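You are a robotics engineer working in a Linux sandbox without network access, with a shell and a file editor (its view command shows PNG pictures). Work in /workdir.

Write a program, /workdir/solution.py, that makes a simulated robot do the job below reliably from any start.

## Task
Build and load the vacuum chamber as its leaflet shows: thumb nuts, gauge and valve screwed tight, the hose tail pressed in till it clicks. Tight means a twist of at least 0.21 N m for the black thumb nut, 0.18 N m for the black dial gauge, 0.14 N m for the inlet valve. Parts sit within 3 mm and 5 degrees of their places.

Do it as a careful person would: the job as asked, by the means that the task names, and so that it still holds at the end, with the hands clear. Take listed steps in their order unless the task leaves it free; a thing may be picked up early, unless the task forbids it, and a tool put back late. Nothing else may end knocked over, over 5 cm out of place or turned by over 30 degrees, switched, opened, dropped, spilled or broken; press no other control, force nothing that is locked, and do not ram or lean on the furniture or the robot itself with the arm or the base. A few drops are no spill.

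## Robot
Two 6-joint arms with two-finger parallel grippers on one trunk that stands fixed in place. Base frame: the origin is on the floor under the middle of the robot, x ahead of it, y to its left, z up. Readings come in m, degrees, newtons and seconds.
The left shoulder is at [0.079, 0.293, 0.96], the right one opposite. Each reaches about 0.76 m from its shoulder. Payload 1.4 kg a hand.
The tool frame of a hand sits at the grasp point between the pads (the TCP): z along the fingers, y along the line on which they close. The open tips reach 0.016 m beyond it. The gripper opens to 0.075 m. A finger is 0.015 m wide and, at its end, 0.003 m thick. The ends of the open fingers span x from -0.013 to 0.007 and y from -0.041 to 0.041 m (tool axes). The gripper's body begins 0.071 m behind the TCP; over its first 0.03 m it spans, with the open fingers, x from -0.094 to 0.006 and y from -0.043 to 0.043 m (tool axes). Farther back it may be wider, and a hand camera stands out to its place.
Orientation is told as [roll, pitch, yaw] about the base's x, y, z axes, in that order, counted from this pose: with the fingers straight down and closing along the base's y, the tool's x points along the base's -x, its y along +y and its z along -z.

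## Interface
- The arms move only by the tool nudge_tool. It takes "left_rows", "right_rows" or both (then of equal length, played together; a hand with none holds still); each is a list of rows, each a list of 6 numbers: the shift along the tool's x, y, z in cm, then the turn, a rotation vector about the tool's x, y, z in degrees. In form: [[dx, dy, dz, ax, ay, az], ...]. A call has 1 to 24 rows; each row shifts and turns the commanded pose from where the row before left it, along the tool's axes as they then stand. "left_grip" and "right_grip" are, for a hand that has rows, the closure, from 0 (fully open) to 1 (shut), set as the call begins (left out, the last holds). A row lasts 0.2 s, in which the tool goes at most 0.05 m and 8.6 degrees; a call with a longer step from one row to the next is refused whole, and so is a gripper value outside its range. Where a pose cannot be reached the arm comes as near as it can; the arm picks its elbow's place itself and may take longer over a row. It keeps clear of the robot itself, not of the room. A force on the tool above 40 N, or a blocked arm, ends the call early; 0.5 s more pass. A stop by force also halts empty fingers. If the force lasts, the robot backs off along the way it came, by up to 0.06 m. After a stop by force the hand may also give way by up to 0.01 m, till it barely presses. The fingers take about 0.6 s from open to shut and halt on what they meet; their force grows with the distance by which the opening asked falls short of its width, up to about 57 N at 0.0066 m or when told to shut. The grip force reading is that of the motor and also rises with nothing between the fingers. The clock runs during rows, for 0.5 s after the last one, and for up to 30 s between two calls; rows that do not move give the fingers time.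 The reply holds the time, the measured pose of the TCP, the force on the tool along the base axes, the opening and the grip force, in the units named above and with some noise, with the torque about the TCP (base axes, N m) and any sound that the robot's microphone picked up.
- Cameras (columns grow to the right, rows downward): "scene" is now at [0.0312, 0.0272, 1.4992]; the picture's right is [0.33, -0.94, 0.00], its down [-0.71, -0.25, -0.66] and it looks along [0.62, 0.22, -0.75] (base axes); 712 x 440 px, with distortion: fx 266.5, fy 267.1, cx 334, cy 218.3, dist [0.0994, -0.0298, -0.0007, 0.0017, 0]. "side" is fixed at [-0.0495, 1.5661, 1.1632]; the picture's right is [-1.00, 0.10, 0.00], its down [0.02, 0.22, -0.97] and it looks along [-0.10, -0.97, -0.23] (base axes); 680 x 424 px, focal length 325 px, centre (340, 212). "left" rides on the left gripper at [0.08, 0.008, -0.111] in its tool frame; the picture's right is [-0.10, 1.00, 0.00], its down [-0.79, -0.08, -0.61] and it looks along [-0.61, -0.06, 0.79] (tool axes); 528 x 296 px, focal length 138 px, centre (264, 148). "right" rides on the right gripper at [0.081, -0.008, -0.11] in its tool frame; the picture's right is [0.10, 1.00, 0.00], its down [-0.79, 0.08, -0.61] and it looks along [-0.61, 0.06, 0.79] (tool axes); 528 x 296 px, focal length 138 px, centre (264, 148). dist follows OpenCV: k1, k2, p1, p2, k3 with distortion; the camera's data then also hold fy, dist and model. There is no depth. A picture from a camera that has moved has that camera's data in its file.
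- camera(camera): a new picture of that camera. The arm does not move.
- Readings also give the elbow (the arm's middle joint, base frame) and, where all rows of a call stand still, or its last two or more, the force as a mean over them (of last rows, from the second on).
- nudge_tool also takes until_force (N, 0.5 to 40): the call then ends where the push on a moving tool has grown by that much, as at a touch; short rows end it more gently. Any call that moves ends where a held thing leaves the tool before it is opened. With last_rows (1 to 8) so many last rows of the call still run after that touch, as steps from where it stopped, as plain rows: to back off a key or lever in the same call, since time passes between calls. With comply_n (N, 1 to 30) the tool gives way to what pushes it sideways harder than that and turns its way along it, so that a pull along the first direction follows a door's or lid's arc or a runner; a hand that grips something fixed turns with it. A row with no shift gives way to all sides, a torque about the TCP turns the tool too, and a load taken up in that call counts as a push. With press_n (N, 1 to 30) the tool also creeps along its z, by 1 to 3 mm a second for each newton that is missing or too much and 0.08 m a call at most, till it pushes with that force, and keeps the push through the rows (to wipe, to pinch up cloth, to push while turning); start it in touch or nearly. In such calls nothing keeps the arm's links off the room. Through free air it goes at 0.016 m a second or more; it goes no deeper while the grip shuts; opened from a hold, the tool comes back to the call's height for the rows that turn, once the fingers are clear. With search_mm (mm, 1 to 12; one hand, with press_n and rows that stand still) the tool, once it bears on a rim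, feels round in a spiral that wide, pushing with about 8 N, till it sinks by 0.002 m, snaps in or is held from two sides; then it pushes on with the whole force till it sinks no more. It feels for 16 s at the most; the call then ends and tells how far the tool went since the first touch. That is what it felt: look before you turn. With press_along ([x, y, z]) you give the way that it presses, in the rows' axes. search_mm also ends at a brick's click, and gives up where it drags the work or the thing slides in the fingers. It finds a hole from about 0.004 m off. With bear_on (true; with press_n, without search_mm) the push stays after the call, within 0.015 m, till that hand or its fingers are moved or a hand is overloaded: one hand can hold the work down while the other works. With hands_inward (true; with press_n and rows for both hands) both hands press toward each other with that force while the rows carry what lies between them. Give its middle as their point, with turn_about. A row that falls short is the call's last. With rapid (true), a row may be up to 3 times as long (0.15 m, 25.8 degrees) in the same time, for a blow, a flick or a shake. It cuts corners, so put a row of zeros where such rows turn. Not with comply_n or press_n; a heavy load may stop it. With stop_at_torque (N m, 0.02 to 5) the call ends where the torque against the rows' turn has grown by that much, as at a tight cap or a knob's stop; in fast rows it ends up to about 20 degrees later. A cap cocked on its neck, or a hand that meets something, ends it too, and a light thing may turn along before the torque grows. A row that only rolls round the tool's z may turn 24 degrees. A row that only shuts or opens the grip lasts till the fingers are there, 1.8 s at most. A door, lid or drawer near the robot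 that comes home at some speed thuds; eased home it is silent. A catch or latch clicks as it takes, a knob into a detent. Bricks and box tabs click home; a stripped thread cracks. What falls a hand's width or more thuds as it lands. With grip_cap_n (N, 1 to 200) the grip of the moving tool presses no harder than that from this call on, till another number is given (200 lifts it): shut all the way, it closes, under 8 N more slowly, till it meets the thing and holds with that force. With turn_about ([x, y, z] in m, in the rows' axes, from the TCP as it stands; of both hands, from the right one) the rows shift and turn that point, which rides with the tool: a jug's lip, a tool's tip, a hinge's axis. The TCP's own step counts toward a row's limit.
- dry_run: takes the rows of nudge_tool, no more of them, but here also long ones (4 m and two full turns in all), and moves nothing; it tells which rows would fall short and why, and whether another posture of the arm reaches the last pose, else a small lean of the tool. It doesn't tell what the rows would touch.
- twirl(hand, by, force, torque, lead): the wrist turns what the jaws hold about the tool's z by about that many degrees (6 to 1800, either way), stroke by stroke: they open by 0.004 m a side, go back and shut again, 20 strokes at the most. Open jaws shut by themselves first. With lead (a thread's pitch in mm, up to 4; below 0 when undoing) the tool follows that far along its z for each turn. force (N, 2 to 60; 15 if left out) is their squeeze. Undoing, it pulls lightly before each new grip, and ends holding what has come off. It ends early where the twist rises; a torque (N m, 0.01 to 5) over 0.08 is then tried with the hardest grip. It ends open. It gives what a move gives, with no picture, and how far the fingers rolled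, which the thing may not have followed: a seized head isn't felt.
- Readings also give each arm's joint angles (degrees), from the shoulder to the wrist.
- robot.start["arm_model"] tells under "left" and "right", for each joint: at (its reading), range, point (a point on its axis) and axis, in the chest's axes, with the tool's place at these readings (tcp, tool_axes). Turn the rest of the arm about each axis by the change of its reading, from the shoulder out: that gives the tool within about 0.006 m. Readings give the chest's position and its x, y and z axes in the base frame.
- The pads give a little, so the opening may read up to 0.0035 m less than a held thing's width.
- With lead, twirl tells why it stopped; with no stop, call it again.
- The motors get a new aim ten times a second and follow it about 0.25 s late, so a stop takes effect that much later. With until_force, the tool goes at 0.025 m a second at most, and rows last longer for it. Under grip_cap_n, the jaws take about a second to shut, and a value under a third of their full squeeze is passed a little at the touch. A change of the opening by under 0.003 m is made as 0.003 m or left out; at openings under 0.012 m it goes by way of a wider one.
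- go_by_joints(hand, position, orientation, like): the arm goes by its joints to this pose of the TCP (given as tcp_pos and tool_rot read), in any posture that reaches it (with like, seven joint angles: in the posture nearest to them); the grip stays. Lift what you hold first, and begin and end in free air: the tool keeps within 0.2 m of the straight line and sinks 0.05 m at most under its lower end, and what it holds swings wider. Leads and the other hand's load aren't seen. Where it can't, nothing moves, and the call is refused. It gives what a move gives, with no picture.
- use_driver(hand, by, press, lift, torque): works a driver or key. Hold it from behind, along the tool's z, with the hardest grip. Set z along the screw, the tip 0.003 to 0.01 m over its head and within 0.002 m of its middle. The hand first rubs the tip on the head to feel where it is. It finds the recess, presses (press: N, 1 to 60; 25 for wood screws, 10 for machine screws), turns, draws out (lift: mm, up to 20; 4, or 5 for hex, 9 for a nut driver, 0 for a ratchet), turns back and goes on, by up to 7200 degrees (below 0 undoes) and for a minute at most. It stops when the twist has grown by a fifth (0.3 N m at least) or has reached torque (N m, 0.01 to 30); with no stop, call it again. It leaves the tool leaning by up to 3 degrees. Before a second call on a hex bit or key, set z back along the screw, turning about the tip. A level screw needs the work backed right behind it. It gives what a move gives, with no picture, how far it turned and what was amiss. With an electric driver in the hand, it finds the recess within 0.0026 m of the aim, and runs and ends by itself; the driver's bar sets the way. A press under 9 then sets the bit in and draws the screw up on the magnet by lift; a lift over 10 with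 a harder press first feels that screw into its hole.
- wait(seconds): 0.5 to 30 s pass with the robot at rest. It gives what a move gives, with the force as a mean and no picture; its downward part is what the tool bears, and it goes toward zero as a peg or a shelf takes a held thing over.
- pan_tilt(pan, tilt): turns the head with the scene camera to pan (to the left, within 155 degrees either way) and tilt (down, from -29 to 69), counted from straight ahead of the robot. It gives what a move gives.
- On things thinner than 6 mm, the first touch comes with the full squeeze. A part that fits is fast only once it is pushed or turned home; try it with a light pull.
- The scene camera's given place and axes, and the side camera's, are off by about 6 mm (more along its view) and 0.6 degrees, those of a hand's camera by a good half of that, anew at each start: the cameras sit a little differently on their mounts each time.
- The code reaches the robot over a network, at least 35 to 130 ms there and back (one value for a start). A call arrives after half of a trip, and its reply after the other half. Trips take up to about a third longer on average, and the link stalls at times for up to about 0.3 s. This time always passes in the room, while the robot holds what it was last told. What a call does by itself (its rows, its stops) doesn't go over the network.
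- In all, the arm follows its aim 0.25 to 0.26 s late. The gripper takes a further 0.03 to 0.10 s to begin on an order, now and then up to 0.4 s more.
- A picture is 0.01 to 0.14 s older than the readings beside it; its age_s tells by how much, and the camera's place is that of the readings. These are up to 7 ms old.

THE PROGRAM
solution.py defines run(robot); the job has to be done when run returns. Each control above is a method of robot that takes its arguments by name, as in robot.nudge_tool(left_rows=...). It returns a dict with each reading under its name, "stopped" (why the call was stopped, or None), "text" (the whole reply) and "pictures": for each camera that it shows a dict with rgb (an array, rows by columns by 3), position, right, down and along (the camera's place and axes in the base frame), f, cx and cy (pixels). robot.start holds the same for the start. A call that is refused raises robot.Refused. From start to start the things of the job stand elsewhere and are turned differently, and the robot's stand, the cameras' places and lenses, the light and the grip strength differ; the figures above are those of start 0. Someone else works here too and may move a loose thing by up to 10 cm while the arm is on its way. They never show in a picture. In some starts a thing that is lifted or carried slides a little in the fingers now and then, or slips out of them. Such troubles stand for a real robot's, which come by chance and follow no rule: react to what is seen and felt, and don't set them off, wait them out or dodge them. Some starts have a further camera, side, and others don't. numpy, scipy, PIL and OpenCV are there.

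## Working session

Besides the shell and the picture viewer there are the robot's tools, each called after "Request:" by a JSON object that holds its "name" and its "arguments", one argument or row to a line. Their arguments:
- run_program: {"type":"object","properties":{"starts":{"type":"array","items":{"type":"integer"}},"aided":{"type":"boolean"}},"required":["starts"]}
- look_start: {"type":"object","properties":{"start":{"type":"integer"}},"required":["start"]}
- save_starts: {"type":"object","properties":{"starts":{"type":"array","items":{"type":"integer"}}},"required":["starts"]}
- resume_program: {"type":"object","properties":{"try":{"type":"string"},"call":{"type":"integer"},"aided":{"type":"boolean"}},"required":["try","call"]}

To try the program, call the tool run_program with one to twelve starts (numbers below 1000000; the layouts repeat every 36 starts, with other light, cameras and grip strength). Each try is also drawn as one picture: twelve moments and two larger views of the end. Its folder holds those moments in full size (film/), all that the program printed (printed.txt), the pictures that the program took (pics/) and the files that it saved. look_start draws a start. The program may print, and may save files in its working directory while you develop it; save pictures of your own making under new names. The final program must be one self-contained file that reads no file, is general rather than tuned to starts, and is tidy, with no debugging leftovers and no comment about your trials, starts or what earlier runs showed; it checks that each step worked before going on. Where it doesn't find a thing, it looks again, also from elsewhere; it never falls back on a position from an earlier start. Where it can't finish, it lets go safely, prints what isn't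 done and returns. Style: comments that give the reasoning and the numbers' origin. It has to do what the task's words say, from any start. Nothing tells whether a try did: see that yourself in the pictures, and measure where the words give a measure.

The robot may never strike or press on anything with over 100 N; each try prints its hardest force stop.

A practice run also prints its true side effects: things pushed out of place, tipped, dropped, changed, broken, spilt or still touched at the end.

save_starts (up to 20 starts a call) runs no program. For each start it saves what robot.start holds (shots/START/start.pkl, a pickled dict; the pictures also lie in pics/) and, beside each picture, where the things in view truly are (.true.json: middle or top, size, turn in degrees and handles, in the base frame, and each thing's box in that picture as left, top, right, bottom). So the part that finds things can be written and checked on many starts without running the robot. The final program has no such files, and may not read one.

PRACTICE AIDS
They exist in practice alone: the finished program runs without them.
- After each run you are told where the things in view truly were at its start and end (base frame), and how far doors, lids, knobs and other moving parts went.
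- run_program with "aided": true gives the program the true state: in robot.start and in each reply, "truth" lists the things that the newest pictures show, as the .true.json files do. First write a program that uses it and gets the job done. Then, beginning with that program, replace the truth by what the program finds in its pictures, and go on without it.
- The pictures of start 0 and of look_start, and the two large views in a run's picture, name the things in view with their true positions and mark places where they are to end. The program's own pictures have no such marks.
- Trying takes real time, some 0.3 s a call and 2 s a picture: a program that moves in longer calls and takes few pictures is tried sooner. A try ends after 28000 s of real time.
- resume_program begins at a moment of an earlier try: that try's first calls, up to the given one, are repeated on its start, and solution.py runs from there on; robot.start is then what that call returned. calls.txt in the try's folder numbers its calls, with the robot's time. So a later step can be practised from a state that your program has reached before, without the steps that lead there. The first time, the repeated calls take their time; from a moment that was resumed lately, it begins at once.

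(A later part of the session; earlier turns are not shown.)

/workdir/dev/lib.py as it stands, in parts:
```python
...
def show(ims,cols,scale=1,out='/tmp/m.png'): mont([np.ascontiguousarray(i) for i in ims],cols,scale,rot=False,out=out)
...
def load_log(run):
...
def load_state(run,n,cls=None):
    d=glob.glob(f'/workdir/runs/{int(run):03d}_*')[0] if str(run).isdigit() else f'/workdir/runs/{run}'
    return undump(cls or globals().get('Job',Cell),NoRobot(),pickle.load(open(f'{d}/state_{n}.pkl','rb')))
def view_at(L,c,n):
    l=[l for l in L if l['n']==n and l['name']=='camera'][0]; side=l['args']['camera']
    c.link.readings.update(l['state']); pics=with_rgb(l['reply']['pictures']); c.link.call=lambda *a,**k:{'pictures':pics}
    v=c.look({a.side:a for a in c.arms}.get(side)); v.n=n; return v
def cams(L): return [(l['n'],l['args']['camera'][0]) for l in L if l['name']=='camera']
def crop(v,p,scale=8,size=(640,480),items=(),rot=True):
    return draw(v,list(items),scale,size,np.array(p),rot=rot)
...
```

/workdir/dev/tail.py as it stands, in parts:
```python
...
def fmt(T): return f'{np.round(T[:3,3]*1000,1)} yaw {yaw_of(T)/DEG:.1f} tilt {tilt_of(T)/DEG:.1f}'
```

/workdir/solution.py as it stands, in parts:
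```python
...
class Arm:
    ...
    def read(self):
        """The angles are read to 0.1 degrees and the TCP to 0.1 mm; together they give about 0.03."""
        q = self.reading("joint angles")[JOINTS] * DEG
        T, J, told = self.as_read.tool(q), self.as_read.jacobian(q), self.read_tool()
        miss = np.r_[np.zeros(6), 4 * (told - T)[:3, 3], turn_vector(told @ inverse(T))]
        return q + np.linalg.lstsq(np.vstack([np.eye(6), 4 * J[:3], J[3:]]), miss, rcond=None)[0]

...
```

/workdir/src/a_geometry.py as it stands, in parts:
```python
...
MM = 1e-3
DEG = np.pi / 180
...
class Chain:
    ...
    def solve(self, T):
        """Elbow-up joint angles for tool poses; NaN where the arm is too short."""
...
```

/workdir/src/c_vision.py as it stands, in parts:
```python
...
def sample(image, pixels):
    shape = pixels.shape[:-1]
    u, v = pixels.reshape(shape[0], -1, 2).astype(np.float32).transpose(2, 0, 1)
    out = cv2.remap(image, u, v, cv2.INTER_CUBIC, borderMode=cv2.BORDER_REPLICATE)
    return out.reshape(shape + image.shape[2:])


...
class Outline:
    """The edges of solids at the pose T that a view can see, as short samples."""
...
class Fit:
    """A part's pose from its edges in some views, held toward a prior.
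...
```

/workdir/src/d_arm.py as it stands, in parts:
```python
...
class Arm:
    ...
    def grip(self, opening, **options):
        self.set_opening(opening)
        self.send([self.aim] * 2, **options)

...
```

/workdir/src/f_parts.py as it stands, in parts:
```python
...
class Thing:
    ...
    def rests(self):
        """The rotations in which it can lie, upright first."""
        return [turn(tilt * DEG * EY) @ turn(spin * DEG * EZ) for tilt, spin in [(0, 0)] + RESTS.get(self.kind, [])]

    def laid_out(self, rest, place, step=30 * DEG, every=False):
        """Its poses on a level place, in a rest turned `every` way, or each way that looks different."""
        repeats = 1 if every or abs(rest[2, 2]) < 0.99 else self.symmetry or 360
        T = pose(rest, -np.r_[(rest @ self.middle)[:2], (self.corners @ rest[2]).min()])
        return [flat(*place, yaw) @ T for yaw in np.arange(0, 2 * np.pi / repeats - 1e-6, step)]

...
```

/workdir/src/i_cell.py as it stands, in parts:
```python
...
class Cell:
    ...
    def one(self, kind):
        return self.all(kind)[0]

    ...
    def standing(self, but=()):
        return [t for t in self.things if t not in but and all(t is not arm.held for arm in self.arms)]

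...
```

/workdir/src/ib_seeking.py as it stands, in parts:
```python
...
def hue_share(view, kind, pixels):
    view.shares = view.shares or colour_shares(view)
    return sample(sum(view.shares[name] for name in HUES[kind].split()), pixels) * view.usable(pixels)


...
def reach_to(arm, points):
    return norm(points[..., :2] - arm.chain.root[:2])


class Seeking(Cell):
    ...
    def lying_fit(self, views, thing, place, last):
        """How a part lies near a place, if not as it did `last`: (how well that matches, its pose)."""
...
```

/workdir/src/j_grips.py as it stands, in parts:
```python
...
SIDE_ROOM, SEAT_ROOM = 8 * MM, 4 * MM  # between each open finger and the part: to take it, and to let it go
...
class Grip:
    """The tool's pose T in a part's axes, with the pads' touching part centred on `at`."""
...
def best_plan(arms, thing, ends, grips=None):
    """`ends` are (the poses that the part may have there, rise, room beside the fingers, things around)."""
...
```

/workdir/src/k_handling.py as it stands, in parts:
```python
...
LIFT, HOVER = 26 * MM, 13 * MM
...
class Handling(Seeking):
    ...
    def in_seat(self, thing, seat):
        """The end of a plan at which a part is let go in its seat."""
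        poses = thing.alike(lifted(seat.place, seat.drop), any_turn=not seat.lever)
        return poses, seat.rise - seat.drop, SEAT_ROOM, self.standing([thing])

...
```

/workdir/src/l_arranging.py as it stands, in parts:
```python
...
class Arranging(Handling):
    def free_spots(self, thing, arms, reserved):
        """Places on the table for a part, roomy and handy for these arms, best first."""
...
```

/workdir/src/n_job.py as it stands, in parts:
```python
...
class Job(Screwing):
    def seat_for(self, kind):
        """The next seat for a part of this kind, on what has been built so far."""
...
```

```bash
cd /workdir && for d in runs/043_*; do echo $d $(stat -c %y $d/solution.py | cut -c12-19) $(stat -c %y $d/notes.txt | cut -c12-19); done; cat > /tmp/a.py <<'E'
exec(open('/workdir/dev/lib.py').read())
run='043_start84'; L=load_log(run); c=load_state(run,1032)
for a in c.arms: a.held=None
print([x for x in cams(L) if 1032<x[0]<1060 or 1172<x[0]<1206])
p=np.array([.538,-.09,.765]); ims=[]
for n in [n for n,s in cams(L) if 1032<n<1052 or 1172<n<1206]:
    v=view_at(L,c,n); ims.append(crop(v,p,6,(400,360),rot=bool(v.arm)))
show(ims[:12],4)
E
rm -f /tmp/m.png; python /tmp/a.py; grep -n "def stem" -A4 src/f_parts.py; grep -n "TRAY_PLACES\|^PEGS\|TRAY_TOP" -A2 src/f_parts.py | head -14
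```

```text
runs/043_start73 03:50:31 04:05:47
runs/043_start74 03:50:31 05:01:24
runs/043_start77 03:50:48 04:58:32
runs/043_start80 03:51:02 04:58:58
runs/043_start81 03:50:49 04:53:36
runs/043_start82 03:50:46 04:56:01
runs/043_start83 03:50:31 04:59:24
runs/043_start84 03:50:49 05:19:11
runs/043_start87 03:50:31 04:57:22
runs/043_start92 03:51:04 05:04:58
[(1039, 'r'), (1042, 'r'), (1045, 's'), (1048, 'r'), (1051, 'r'), (1053, 'r'), (1055, 'r'), (1057, 'r'), (1177, 'r'), (1180, 'r'), (1185, 'l'), (1187, 'l'), (1203, 'r'), (1205, 'r')]
54:def stem(radius):
55-    """Its end is left out: over a hole, that is easily taken for the hole's rim."""
56-    return Round(radius, (-11, 0), edges="s")
57-
58-
70:TRAY_TOP = 18
71:PEGS = [(56 * k, 0) for k in range(-2, 3)]
72:TRAY_PLACES = [("washer", (*at, 26.4)) for at in PEGS[:3]] + [("ring", (*at, 26.4)) for at in PEGS[3:]] + [
73:    ("gauge", (-106, 66, TRAY_TOP)), ("valve", (-48, 66, TRAY_TOP)), ("tail", (-3.7, 66, TRAY_TOP))] + [
74-    ("blank", (38 + 45 * k, 66, 4.4)) for k in range(3)]
75-
--
98:    "tray": ([box((-141.6, 147.8), (-26, 94), (0, TRAY_TOP), edges="tb")], 1),
99-}
100-BODIES = {  # where what a finger meets differs from what a camera sees
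--
107:    "tray": SHAPES["tray"][0] + [Round(5.5, (TRAY_TOP, 26), at=at) for at in PEGS],
108-}
109-PLAINNESS = {"tube": 0.5, "base": 0.65, "lid": 0.65, "valve": 0.65, "gauge": 0.65}  # how well its edges show
```

View /tmp/m.png

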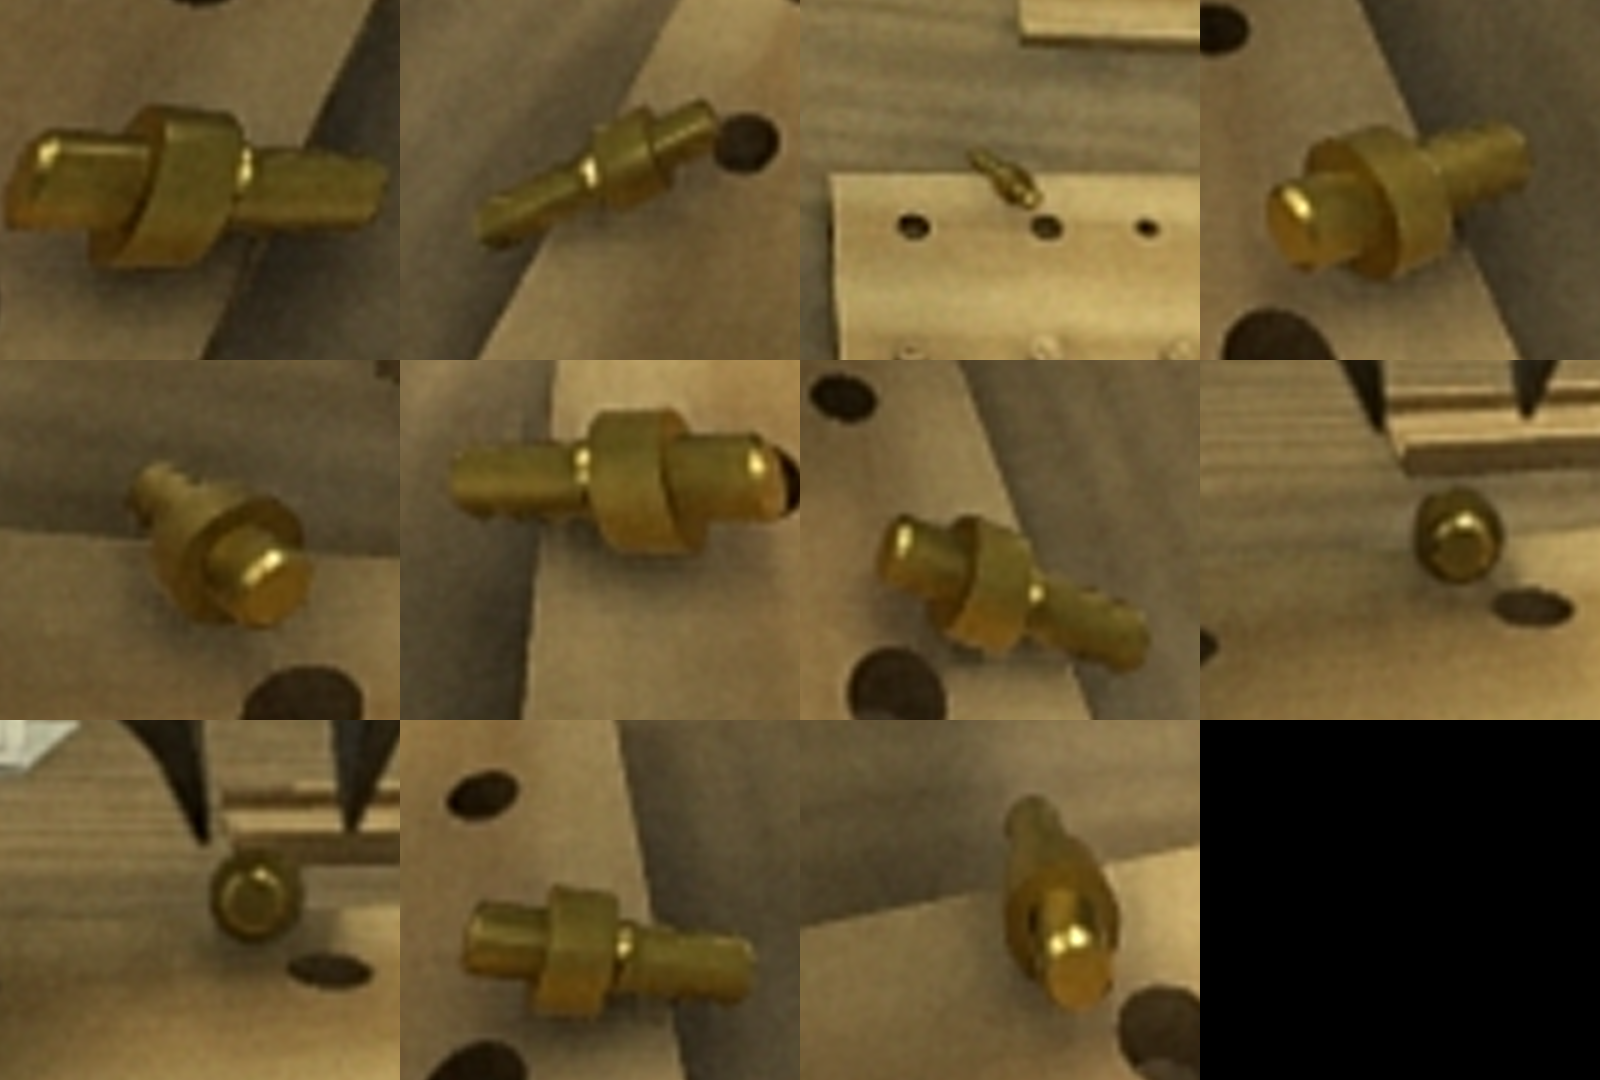

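```bash
cd /workdir && sed -n 1,62p src/g_finding.py; cat dev/insp.py | cut -c1-250; cat > /tmp/a.py <<'E'
exec(open('/workdir/dev/lib.py').read())
run='043_start84'; L=load_log(run); c=load_state(run,1032); t=c.one('tail')
for a in c.arms: a.held=None
ims=[]
for ns,p in (((1039,1042),(512,-78,758.8)),((1048,1051),(523,-93,758.8)),((1177,1180),(538,-99,758.8)),((1057,1060),(691,-117,751.5)),((1280,1282),(688,-120,751.5))):
    ns=[n for n,s in cams(L) if n<=ns[1]][-2:]
    V=[view_at(L,c,n) for n in ns]; c.first_views=[view_at(L,c,n) for n,s in cams(L)[:15]]
    m,T=c.lying_fit(V,t,np.array(p)*MM,t.T); f=Fit(V,t.solids,T,[.01]*6,reaches=(1.5,)); O=[Outline(v,t.solids,T) for v in V]
    print(ns,round(m,2),fmt(T),'edge',round(f.match,2),'hue',[round(hue_share(o.view,'tail',o.at+1.5*o.normals).mean(),2) for o in O],[sample(o.view.balanced,o.at+2*o.normals).mean(0).round() for o in O],[sample(o.view.balanced,o.at-3*o.normals).mean(0).round() for o in O])
    ims+=[crop(v,T[:3,3],6,(320,300),[(t.solids,T)]) for v in V]
show(ims,5)
E
rm -f /tmp/m.png; python /tmp/a.py
```

```text
# ---------------------------------------------------------------------------
# Finding parts: colours tell roughly where one lies, its edges then tell exactly.
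# Every camera is balanced so that the table's wood has one colour. The others are given
# against that, as logarithms: brightness, red over green, blue over the other two.
# ---------------------------------------------------------------------------

WOOD = np.array([135.0, 120.0, 82.0])
COLOURS = {  # mean and spread, measured on the parts
    "wood": ((-0.04, 0, 0), (0.18, 0.045, 0.06)),
    "pale": ((0.36, 0.03, -0.08), (0.12, 0.05, 0.08)),
    "haze": ((0.03, -0.11, 0.15), (0.18, 0.045, 0.06)),
    "grey": ((0.08, -0.17, 0.29), (0.22, 0.06, 0.08)),
    "white": ((0.6, -0.11, 0.3), (0.18, 0.06, 0.08)),
    "black": ((-1.0, -0.1, 0.27), (0.3, 0.12, 0.18)),
    "blue": ((-0.27, -0.41, 0.84), (0.3, 0.16, 0.22)),
    "red": ((-0.3, 0.65, -0.39), (0.25, 0.22, 0.22)),
    "brass": ((-0.15, 0, -0.35), (0.35, 0.08, 0.18)),
}


def around(radius, z, at=(0, 0), count=12):
    a = 2 * np.pi * np.arange(count) / count
    return np.column_stack([at[0] + radius * np.cos(a), at[1] + radius * np.sin(a), 0 * a + z])


def grid(xs, ys, z):
    return np.stack(np.meshgrid(xs, ys, z), -1).reshape(-1, 3).astype(float)


def beside(colours, x, y, z):
    """One group of points for each side of a rectangle."""
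    return ([(colours, grid((-0.6 * x, 0, 0.6 * x), (side * y,), z)) for side in (1, -1)]
            + [(colours, grid((-x, x), (-0.3 * y, 0, 0.3 * y), z))])


# kind: (height of its foot over the table, [(colours, points in mm)]); a "-" before colours means "not".
# The first group is the same whichever way the part is turned.
PAINT = {
    "base": (0, [("blue", np.vstack([around(80, 12, count=18), around(62, 12)])), ("-blue", around(99, 6, count=18))]),
    "tray": (0, [("pale", around(20, 18)), ("pale", grid(np.arange(-130, 140, 33), (-18, 22), 18)),
                 ("-pale", np.vstack([grid(np.arange(-120, 140, 40), (-42,), 0), grid((-156, 162), (-10, 20), 9)])),
                 ("-wood pale", np.vstack([around(7, 27, at, 6) for at in PEGS]))]),
    "lid": (12, [("grey", around(5, 6, count=4)),
                 ("grey", np.vstack([grid((-12, 0, 12), (30, 45), 6), grid((-40, -20, 0, 20, 40), (-33, -46), 6)])),
                 ("-grey white", np.vstack([around(12, 16, at, 6) for at in PORTS.values()])),
                 ("-grey", np.array([(0, -74, 6), (-62, 45, 6), (62, 45, 6), (-76, 0, 6), (76, 0, 6)])),
                 ("grey", np.array([(0.85 * x, 0.85 * y, 6) for x, y in RODS]))]),
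    "red gasket": (0, [("red", around(54, 8, count=20)), ("-red", np.vstack([around(36, 5), around(72, 5)]))]),
    "black gasket": (12, [("black", around(54, 3, count=20)), ("-black", around(38, 3)), ("-black", around(70, 3))]),
    "cradle": (0, [("white grey", around(10, 20)), ("white grey", grid((-32, -16, 16, 32), (-11, 0, 11), 20)),
                   ("-white", grid(POCKETS, (0,), 20)), *beside("white", 36, 13, 20)[::2],
                   *beside("-white grey", 52, 30, 10)]),
    "sinker": (0, [("grey", around(11, 12)), ("grey", grid((-32, -18, 18, 32), (-9, 0, 9), 12)),
                   *beside("-grey white", 49, 26, 6)]),
    "tube": (0, [("haze grey", np.vstack([around(42, z) for z in (10, 55, 100)])),
                 ("-haze grey", around(130, 55)), ("-haze grey", grid((0,), (-66, 66), (30, 55, 80)))]),
    "nut": (0, [("black", around(9, 13, count=8)), ("-black", around(26, 7)), ("wood haze", around(26, 7))]),
}


"""cases of inspections in the kept runs"""
exec(open('/workdir/dev/lib.py').read())
import re
def cases(g='03[78]*'):
    for d in sorted(glob.glob('/workdir/runs/'+g)):
        run=os.path.basename(d); N=re.findall(r'(?m)^ *(\d+) +inspected ([a-z ]+) \[(.*?)\] ([\d.]+) (.*)',open(d+'/notes.txt').read())
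        if not N: continue
        L=load_log(run); S=sorted(int(re.findall(r'state_(\d+)',f)[0]) for f in glob.glob(d+'/state_*.pkl'))
        for n,kind,place,match,found in N:
            yield run,L,int(n),max(s for s in S if s<int(n)),kind,np.array(place.split(),float)*MM,float(match),found
def setup(run,L,n,s,kind,place):
    c=load_state(run,s); held=[a for a in c.arms if a.held]
    if held and held[0].held.kind==kind:
        a=held[0]; t=a.held; t.T=a.part
        if re.search(rf'(?m)^ *{s} CHECKPOINT over',open(f'/workdir/runs/{run}/notes.txt').read()):
            seat=c.seat_for(kind); t.T=seat.facing(seat.place,a); t.fitted=True
        a.held=None
    else: t=min(c.all(kind),key=lambda t:norm(t.T[:2,3]-place[:2])+t.fitted+t.on_tray)
    V=[view_at(L,c,k) for k,cam in cams(L) if k<=n and cam!='s'][-2:] if 0 else [view_at(L,c,k) for k in [k for k,cam in cams(L) if k<=n and cam!='s'][-2:]]
    return c,t,V
def true_near(L,n,kind,place):
    T=[t for l in L if n-4<=l['n']<=n for t in l['reply'].get('truth') or [] if KIND.get(t['name'])==kind]
    return min(T[::-1],key=lambda t:norm(np.array(t['centre'][:2])-place[:2]),default=None)
if __name__=='__main__' and sys.argv[0].endswith('insp.py'):
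    for run,L,n,s,kind,place,match,found in cases():
        t=true_near(L,n,kind,place); print(run[1:3]+run[9:].rjust(3),n,kind,np.round(place[:2]*1000),match,found,'| true',t and (np.round(np.array(t['centre'])*1000).tolist(),t['tilt']))
[1039, 1042] 0.15 [543.4 -89.5 765.8] yaw -156.5 tilt 89.8 edge 0.43 hue [np.float64(0.8), np.float64(0.67)] [array([117.,  95.,  41.], dtype=float32), array([96., 79., 34.], dtype=float32)] [array([111.,  90.,  47.], dtype=float32), array([109.,  91.,  46.], dtype=float32)]
[1048, 1051] 0.41 [530.6 -97.9 768.5] yaw 43.0 tilt 110.4 edge 0.67 hue [np.float64(0.67), np.float64(0.56)] [array([120.,  94.,  30.], dtype=float32), array([105.,  81.,  26.], dtype=float32)] [array([112.,  95.,  54.], dtype=float32), array([100.,  84.,  45.], dtype=float32)]
[1177, 1180] 0.43 [527.7 -98.2 767.1] yaw 7.8 tilt 108.5 edge 0.66 hue [np.float64(0.68), np.float64(0.69)] [array([118.,  92.,  27.], dtype=float32), array([116.,  91.,  30.], dtype=float32)] [array([132., 111.,  63.], dtype=float32), array([123., 104.,  59.], dtype=float32)]
[1057, 1060] 0.29 [ 698.6 -110.9  759.1] yaw -87.0 tilt 96.8 edge 0.36 hue [np.float64(0.93), np.float64(0.68)] [array([135., 112.,  65.], dtype=float32), array([144., 123.,  76.], dtype=float32)] [array([115.,  97.,  58.], dtype=float32), array([163., 139.,  86.], dtype=float32)]
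[1279, 1282] 0.46 [ 692.  -145.   759.6] yaw 91.6 tilt 89.9 edge 0.47 hue [np.float64(0.81), np.float64(0.77)] [array([147., 122.,  71.], dtype=float32), array([139., 116.,  67.], dtype=float32)] [array([130., 110.,  66.], dtype=float32), array([127., 106.,  62.], dtype=float32)]
```

View /tmp/m.png

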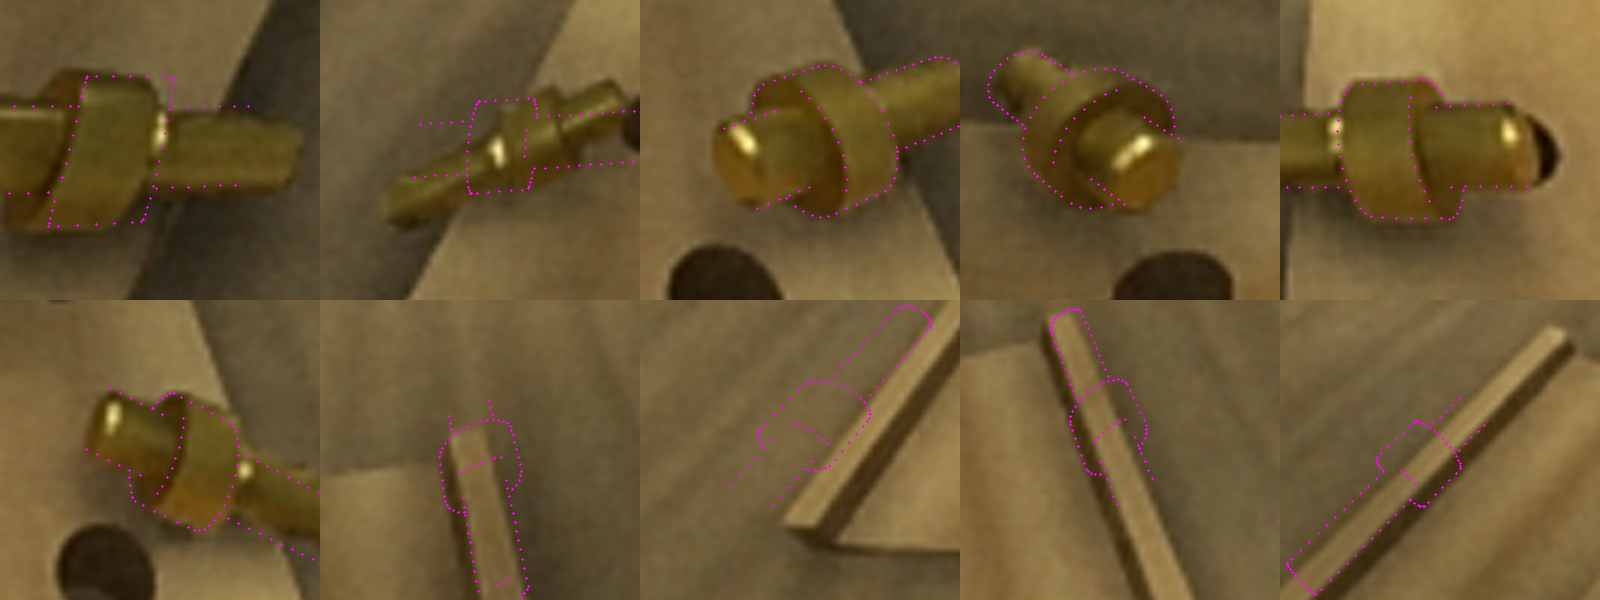

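```bash
cd /workdir && grep -n "balanced\|\.colour\b\|\.du\b\|\.shares\|first_views" src/*.py | cut -c1-170; sed -n 1,22p src/a_geometry.py; grep -n "LOWEST" src/a_geometry.py src/b*.py | head -3; cat > /tmp/a.py <<'E'
exec(open('/workdir/dev/lib.py').read())
import time
run='043_start84'; c=load_state(run,1032); t=c.one('tail')
for a in c.arms: a.held=None
seat=c.seat_for('tail'); end=c.in_seat(t,seat); print(c.front)
for arm in c.arms:
    print(arm.side,'seat',[(l,round(best_plan([arm],t,[end],[Grip((0,0),0,l*DEG,8,13.5,30)]).cost,1)) for l in (20,30,40,50,60,66,72,78)])
    for spot in itertools.islice(c.free_spots(t,[arm],[]),5):
        P=t.laid_out(t.rests()[2],spot,every=True); p=best_plan([arm],t,[(P,LIFT,SIDE_ROOM,c.standing([t])),end])
        print('  ',spot,round(reach_to(arm,spot),2),round(p.cost,1),p.arm and (p.grip.lean/DEG,fmt(p.poses[0]),np.round(arm.chain.solve(p.poses[0]@p.grip.T)/DEG)))
E
python /tmp/a.py
```

```text
src/c_vision.py:32:        self.arm = self.shares = None
src/c_vision.py:37:        self.balanced = rgb = self.rgb.astype(np.float32) * np.asarray(gains, np.float32)
src/c_vision.py:39:        self.colour = cv2.GaussianBlur(np.dstack([light, rgb[..., 0] - rgb[..., 1], rgb[..., 2] - light]),
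src/c_vision.py:41:        self.du, self.dv = (cv2.Scharr(self.colour, -1, *d) / 32 for d in ((1, 0), (0, 1)))
src/c_vision.py:127:        own = (sample(self.view.du, at) * self.normals[:, None, :1]
src/c_vision.py:159:        du, dv, n = self.view.du[v, u], self.view.dv[v, u], self.normals[:, None]
src/g_finding.py:5:# Every camera is balanced so that the table's wood has one colour. The others are given
src/g_finding.py:71:    r, g, b = np.log((cv2.GaussianBlur(view.balanced, (0, 0), 0.6) + 3) / (WOOD + 3)).transpose(2, 0, 1)
src/g_finding.py:87:        share = sum(view.shares[name][v, u] for name in colours.lstrip("-").split())
src/g_finding.py:96:    view.shares = view.shares or colour_shares(view)
src/g_finding.py:143:    view.shares = view.shares or colour_shares(view)
src/g_finding.py:146:    wood = (sample(view.shares["wood"] + view.shares["pale"], pixels) > 0.7) & view.usable(pixels)
src/i_cell.py:30:        self.first_views = []
src/i_cell.py:228:        self.first_views, (self.front, self.left_end) = views, table_edges(views[0])
src/ib_seeking.py:16:    view.shares = view.shares or colour_shares(view)
src/ib_seeking.py:17:    return sample(sum(view.shares[name] for name in HUES[kind].split()), pixels) * view.usable(pixels)
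src/ib_seeking.py:22:    now, then = sample(view.colour, view.project(places)), before.project(places)
src/ib_seeking.py:23:    low, high = (sample(spread(before.colour, np.ones((3, 3))), then) for spread in (cv2.erode, cv2.dilate))
src/ib_seeking.py:75:        before = min(self.first_views, key=lambda first: norm(first.T[:3, 3] - view.T[:3, 3]))
src/ib_seeking.py:135:            before = Fit(nearest_views(self.first_views, T, 3)[1:], thing.solids, T, (3, 3, 2, 1, 1, 1), reaches=(2, 1.5))
import contextlib
import copy
import itertools

import cv2
import numpy as np
from scipy.spatial import ConvexHull, cKDTree
from scipy.spatial.distance import cdist
from scipy.spatial.transform import Rotation

MM = 1e-3
DEG = np.pi / 180
EX, EY, EZ = np.eye(3)
FINGERS_DOWN = np.diag([-1.0, 1.0, -1.0])  # tool axes at roll = pitch = yaw = 0


class Failed(Exception):
    """A step, or one attempt at it, did not work out."""


# ---------------------------------------------------------------------------
# Poses: 4 x 4 matrices, in metres and radians; most helpers also take stacks.
src/a_geometry.py:111:LOWEST = np.array([-148, -88, 2, -88, 2, -118]) * DEG
0.3640000000000002
left seat [(20, np.float64(0.4)), (30, np.float64(0.5)), (40, np.float64(0.8)), (50, np.float64(1.2)), (60, np.float64(2.6)), (66, np.float64(4.9)), (72, np.float64(8.4)), (78, np.float64(13.0))]
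   [ 0.38 -0.06  0.74] 0.47 4.4 (np.float64(47.0), '[386.9 -69.5 748. ] yaw 120.0 tilt 97.0', array([ 47.,  38., 125., -28.,  80.,  -9.]))
   [ 0.38 -0.1   0.74] 0.5 4.3 (np.float64(47.0), '[ 386.9 -109.5  748. ] yaw 120.0 tilt 97.0', array([ 51.,  41., 117., -24.,  83.,  -6.]))
   [ 0.38 -0.14  0.74] 0.54 4.3 (np.float64(47.0), '[ 386.9 -149.5  748. ] yaw 120.0 tilt 97.0', array([ 54.,  46., 107., -20.,  85.,  -4.]))
   [0.51 0.26 0.74] 0.44 4.5 (np.float64(47.0), '[522.3 260.  748. ] yaw 180.0 tilt 97.0', array([  7.,  34., 135., -34.,  95.,   5.]))
   [0.47 0.27 0.74] 0.4 4.8 (np.float64(42.0), '[482.3 270.  748. ] yaw 180.0 tilt 97.0', array([  6.,  28., 140., -30.,  94.,   4.]))
right seat [(20, inf), (30, np.float64(0.8)), (40, np.float64(0.9)), (50, np.float64(1.1)), (60, np.float64(2.5)), (66, np.float64(4.8)), (72, np.float64(8.2)), (78, np.float64(12.8))]
   [ 0.38 -0.17  0.74] 0.34 5.8 (np.float64(36.0), '[ 386.9 -160.5  748. ] yaw -120.0 tilt 97.0', array([ 13.,  23., 142., -10.,  64., -41.]))
   [ 0.38 -0.21  0.74] 0.32 5.9 (np.float64(36.0), '[ 390.9 -215.5  748. ] yaw 150.0 tilt 97.0', array([ 29.,  22., 141.,  -3., 120.,  53.]))
   [ 0.38 -0.13  0.74] 0.35 5.4 (np.float64(36.0), '[ 390.9 -124.5  748. ] yaw -150.0 tilt 97.0', array([ 29.,  23., 145., -23.,  89.,  -1.]))
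   [ 0.38 -0.25  0.74] 0.31 6.0 (np.float64(36.0), '[ 386.9 -259.5  748. ] yaw 120.0 tilt 97.0', array([ 24.,  27., 130.,  19., 125.,  83.]))
   [ 0.38 -0.09  0.74] 0.37 5.1 (np.float64(42.0), '[390.9 -84.5 748. ] yaw -150.0 tilt 97.0', array([ 36.,  26., 146., -33.,  93.,   5.]))
```

```bash
cd /workdir && wc -l src/*.py && cat src/c_vision.py
```

```text
   184 src/a_geometry.py
   164 src/b_shapes.py
   221 src/c_vision.py
   381 src/d_arm.py
   157 src/e_calibration.py
   182 src/f_parts.py
   148 src/g_finding.py
   148 src/h_planning.py
   247 src/i_cell.py
   194 src/ib_seeking.py
   138 src/j_grips.py
   394 src/k_handling.py
   246 src/l_arranging.py
   213 src/m_screwing.py
   224 src/n_job.py
  3241 total


# ---------------------------------------------------------------------------
# Pictures, and fitting a part's edges to them
# ---------------------------------------------------------------------------

def sample(image, pixels):
    shape = pixels.shape[:-1]
    u, v = pixels.reshape(shape[0], -1, 2).astype(np.float32).transpose(2, 0, 1)
    out = cv2.remap(image, u, v, cv2.INTER_CUBIC, borderMode=cv2.BORDER_REPLICATE)
    return out.reshape(shape + image.shape[2:])


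class View:
    """One picture as a pinhole camera at the pose T (x right, y down, z ahead)."""

    def __init__(self, picture):
        self.f = picture["f"]
        self.middle = np.array([picture["cx"], picture["cy"]]) - 0.5  # counted from pixel centres
        self.K = np.array([[self.f, 0, self.middle[0]], [0, self.f, self.middle[1]], [0, 0, 1]])
        self.rgb = np.ascontiguousarray(picture["rgb"])
        self.free = np.ones(self.rgb.shape[:2], np.uint8)  # 0 where the robot is in the way
        if "dist" in picture:
            lens = self.K.copy()
            lens[1, 1] = picture.get("fy", self.f)
            maps = cv2.initUndistortRectifyMap(lens, np.array(picture["dist"], float), None, self.K,
                                               self.free.shape[::-1], cv2.CV_32FC1)
            self.rgb = cv2.remap(self.rgb, *maps, cv2.INTER_CUBIC)
            self.free = cv2.erode(cv2.remap(self.free, *maps, cv2.INTER_NEAREST), np.ones((5, 5)))
        axes = np.array([picture["right"], picture["down"], picture["along"]]).T
        self.T = pose(Rotation.from_matrix(axes).as_matrix(), picture["position"])
        self.arm = self.shares = None
        self.hands = []  # other hands that stood in the picture, as (solids, pose)
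        self.balance(np.ones(3))

    def balance(self, gains):
        self.balanced = rgb = self.rgb.astype(np.float32) * np.asarray(gains, np.float32)
        light = rgb.mean(2)
        self.colour = cv2.GaussianBlur(np.dstack([light, rgb[..., 0] - rgb[..., 1], rgb[..., 2] - light]),
                                       (0, 0), 0.5)
        self.du, self.dv = (cv2.Scharr(self.colour, -1, *d) / 32 for d in ((1, 0), (0, 1)))

    def pixels(self, points):
        """Pixels of points in the camera's axes; those behind it land far outside."""
        ahead = points[..., 2:] > 0.01
        return np.where(ahead, points[..., :2] / np.maximum(points[..., 2:], 0.01) * self.f + self.middle, -99)

    def project(self, points):
        return self.pixels(apply(inverse(self.T), points))

    def rays(self, pixels):
        flat_rays = np.concatenate([(pixels - self.middle) / self.f, np.ones(pixels.shape[:-1] + (1,))], -1)
        return unit(flat_rays @ self.T[:3, :3].T)

    def usable(self, pixels):
        rows, columns = self.free.shape
        u, v = np.moveaxis(np.round(pixels).astype(int), -1, 0)
        inside = (u > 1) & (u < columns - 2) & (v > 1) & (v < rows - 2)
        return inside & (self.free[np.clip(v, 0, rows - 1), np.clip(u, 0, columns - 1)] > 0)

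    def cover(self, points, margin=2):
        """Mark the convex hull of these points (camera axes) as not usable."""
        points = points[points[:, 2] > 0.011]
        if len(points) > 2:
            hull = cv2.convexHull(np.round(np.clip(self.pixels(points), -3000, 3000)).astype(np.int32))
            cv2.fillConvexPoly(self.free, hull, 0)
            cv2.polylines(self.free, [hull], True, 0, 2 * margin)


def unhidden(points, eye, things):
    """Which points the eye sees past things, given as (solids, pose)."""
    shown = np.ones(len(points), bool)
    for solids, T in things:
        there, eye_there = apply(inverse(T), points), apply(inverse(T), eye)
        for solid in solids:
            if not solid.clear and shown.any():
                shown[shown] = ~solid.hides(there[shown], eye_there)
    return shown


class Outline:
    """The edges of solids at the pose T that a view can see, as short samples."""

    def __init__(self, view, solids, T, others=(), masked=True):
        self.view, self.to_camera = view, inverse(view.T) @ T
        eye = inverse(self.to_camera)[:3, 3]
        curves = [(s, c) for s in solids for c in s.curves(eye)]
        per_curve = lambda values: np.repeat(np.array(values, float), [len(c) for _, c in curves], 0)
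        data = np.vstack([c for _, c in curves])
        points, along, inward, faces = data[:, :3], data[:, 3:6], data[:, 6:9], data[:, 9]
        pixels = self.pixels(points)
        shown = (faces > 0) | (per_curve([s.clear for s, _ in curves]) > 0)
        shown[shown] = unhidden(points[shown], eye, [(solids, np.eye(4))])
        self.whole = max(shown.sum(), 1)
        shown &= view.usable(pixels) if masked else pixels[:, 0] > 0
        shown[shown] = unhidden(apply(T, points[shown]), view.T[:3, 3], [*others, *view.hands])
        # A crease close beside an outline would only be drawn to that stronger edge.
        crease = faces == 2
        if (shown & crease).any() and (shown & ~crease).any():
            gap = cKDTree(pixels[shown & ~crease]).query(pixels[shown & crease])[0]
            shown[shown & crease] = gap > 2.5
        step = self.pixels(points + 1e-4 * along) - pixels
        normals = unit(step[:, ::-1] * [1, -1])
        normals[np.sum(normals * (self.pixels(points + 1e-4 * inward) - pixels), 1) < 0] *= -1
        tones = per_curve([(0, 0, 0) if s.tone is None else s.tone for s, _ in curves])
        tones[crease] = 0
        # Samples closer than a pixel and a half share their evidence.
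        weights = per_curve([s.weight for s, _ in curves]) * np.where(crease, 0.5, 1)
        weights *= np.clip(norm(step) * 1e4 * 1.5 * MM, 0.1, 1.5) / 1.5
        self.all_points, self.shown = points, shown
        self.points, self.at, self.normals = points[shown], pixels[shown], normals[shown]
        self.tones, self.weights = tones[shown], weights[shown]
        self.curve = per_curve(range(len(curves)))[shown]

    def pixels(self, points):
        return self.view.pixels(apply(self.to_camera, points))

    def strength(self, gradient):
        """Edge strength from colour gradients (sample, position, channel)."""
        signed = np.einsum("npc,nc->np", gradient, self.tones)
        return np.where(self.tones.any(1)[:, None], signed, norm(gradient))

    def measure(self, reach):
        """Offset in pixels to the picture's edge along each normal, and its clarity."""
        offsets = np.arange(-reach - 0.5, reach + 0.75, 0.25)
        at = self.at[:, None] + offsets[:, None] * self.normals[:, None]
        own = (sample(self.view.du, at) * self.normals[:, None, :1]
               + sample(self.view.dv, at) * self.normals[:, None, 1:])
        # Pooling along the curve lifts faint edges over the grain and the wood's streaks.
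        pooled, count = own.copy(), np.ones(len(own))
        for k in (1, 2):
            near = (self.curve[k:] == self.curve[:-k]) & (norm(self.at[k:] - self.at[:-k]) < 8)
            pooled[k:] += own[:-k] * near[:, None, None]
            pooled[:-k] += own[k:] * near[:, None, None]
            count[k:] += near
            count[:-k] += near
        strength = np.maximum(self.strength(pooled / count[:, None, None]), 0)
        inner = strength[:, 1:-1]
        peaks = (inner >= strength[:, :-2]) & (inner > strength[:, 2:])
        merit = peaks * np.sqrt(inner) * np.exp(-(offsets[1:-1] / reach) ** 2)
        best, rows = merit.argmax(1) + 1, np.arange(len(merit))
        before, peak, after = (strength[rows, best + k] for k in (-1, 0, 1))
        offset = offsets[best] + 0.125 * (before - after) / np.minimum(before - 2 * peak + after, -1e-6)
        clarity = np.clip((peak - 1.5) / 6, 0, 1) * (merit.max(1) > 0)  # the grain gives about 1.5
        return np.where(clarity > 0, offset, 0), clarity

    def jacobian(self):
        """Pixels along the normals per shift and turn of the part, in its own axes."""
        p = apply(self.to_camera, self.points)
        slope = np.column_stack([self.normals, -np.sum(self.normals * p[:, :2], 1) / p[:, 2]])
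        slope = (slope * self.view.f / p[:, 2:]) @ self.to_camera[:3, :3]
        return np.column_stack([slope, np.cross(self.points, slope)])

    def evidence(self, at):
        """How well edges run through the samples if they lay at these pixels (sample, trial, 2)."""
        rows, columns = self.view.free.shape
        u, v = np.moveaxis(np.round(at).astype(int), -1, 0)
        u, v = np.clip(u, 0, columns - 1), np.clip(v, 0, rows - 1)
        du, dv, n = self.view.du[v, u], self.view.dv[v, u], self.normals[:, None]
        across = self.strength(du * n[..., :1] + dv * n[..., 1:])
        merit = np.clip(across - 0.5 * np.abs(self.strength(du * n[..., 1:] - dv * n[..., :1])), 0, 8)
        return self.weights @ merit / self.weights.sum()

    def best_shift(self, radius):
        """The shift in whole pixels that puts the outline on the most edges."""
        steps = np.arange(-radius, radius + 1)
        shifts = np.stack(np.meshgrid(steps, steps), -1).reshape(-1, 2)
        merit = self.evidence(self.at[:, None] + shifts) * (1 - 0.1 * (norm(shifts) / radius) ** 2)
        return shifts[merit.argmax()], merit.max()

    def best_slide(self, T, radius):
        """The same for a level shift of the part, which stands at T, by up to `radius`."""
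        pixel = norm(apply(self.to_camera, self.points.mean(0))) / self.view.f
        steps = np.linspace(-radius, radius, 2 * int(min(radius / pixel, 25)) + 3)
        shifts = np.stack(np.meshgrid(steps, steps, 0), -1).reshape(-1, 3)
        merit = self.evidence(self.pixels(self.points[:, None] + shifts @ T[:3, :3]))
        merit *= 1 - 0.1 * (norm(shifts) / radius) ** 2
        return shifts[merit.argmax()], merit.max()


def level_spread(T, spread):
    """The covariance, in the axes of T, of shifts (mm) and turns (degrees) along the base's axes."""
    to_part = np.kron(np.eye(2), T[:3, :3].T) * spread * np.repeat([MM, DEG], 3)
    return to_part @ to_part.T


class Fit:
    """A part's pose from its edges in some views, held toward a prior.

    `spread` is the prior's standard deviation of shift (mm) and turn (degrees) in the
    part's axes, or its covariance. `match` is the share of the visible edges that were
    found where the pose puts them, and `seen` the share of the part in the best view.
    `odds` weighs the edges found against the way from the prior, to choose between fits.
    """

    def __init__(self, views, solids, T, spread, others=(), reaches=(4, 3, 2, 1.5, 1.5), start=None,
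                 masked=True):
        spread = np.array(spread, float)
        covariance = spread if spread.ndim == 2 else np.diag((spread * np.repeat([MM, DEG], 3)) ** 2)
        prior = np.linalg.inv(covariance)
        self.T, self.information = T if start is None else start, prior
        for reach in reaches:
            outlines = [Outline(view, solids, self.T, others, masked) for view in views]
            outlines = [o for o in outlines if len(o.at) > 5]
            if not outlines:
                self.match = self.seen = self.odds = 0.0
                return
            offset, clarity = np.hstack([o.measure(reach) for o in outlines])
            J, weights = np.vstack([o.jacobian() for o in outlines]), np.hstack([o.weights for o in outlines])
            back = inverse(self.T) @ T
            home, step = np.r_[back[:3, 3], turn_vector(back)], np.zeros(6)
            for _ in range(6):
                miss = offset - J @ step
                # Neighbouring samples share their errors, so each counts as 0.7 px, not 0.3.
                w = weights * clarity / (1 + (miss / (0.4 * reach)) ** 2) ** 2 / 0.7 ** 2
                self.information = J.T @ (J * w[:, None]) + prior
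                step = np.linalg.solve(self.information, J.T @ (w * offset) + prior @ home)
            self.T = self.T @ nudged(step)
            self.match = weights @ (clarity * (np.abs(miss) < 0.7)) / weights.sum()
            self.odds = weights @ (clarity * np.exp(-(miss / 0.6) ** 2)) - 0.5 * (step - home) @ prior @ (step - home)
            self.seen = max(len(o.at) / o.whole for o in outlines)
```

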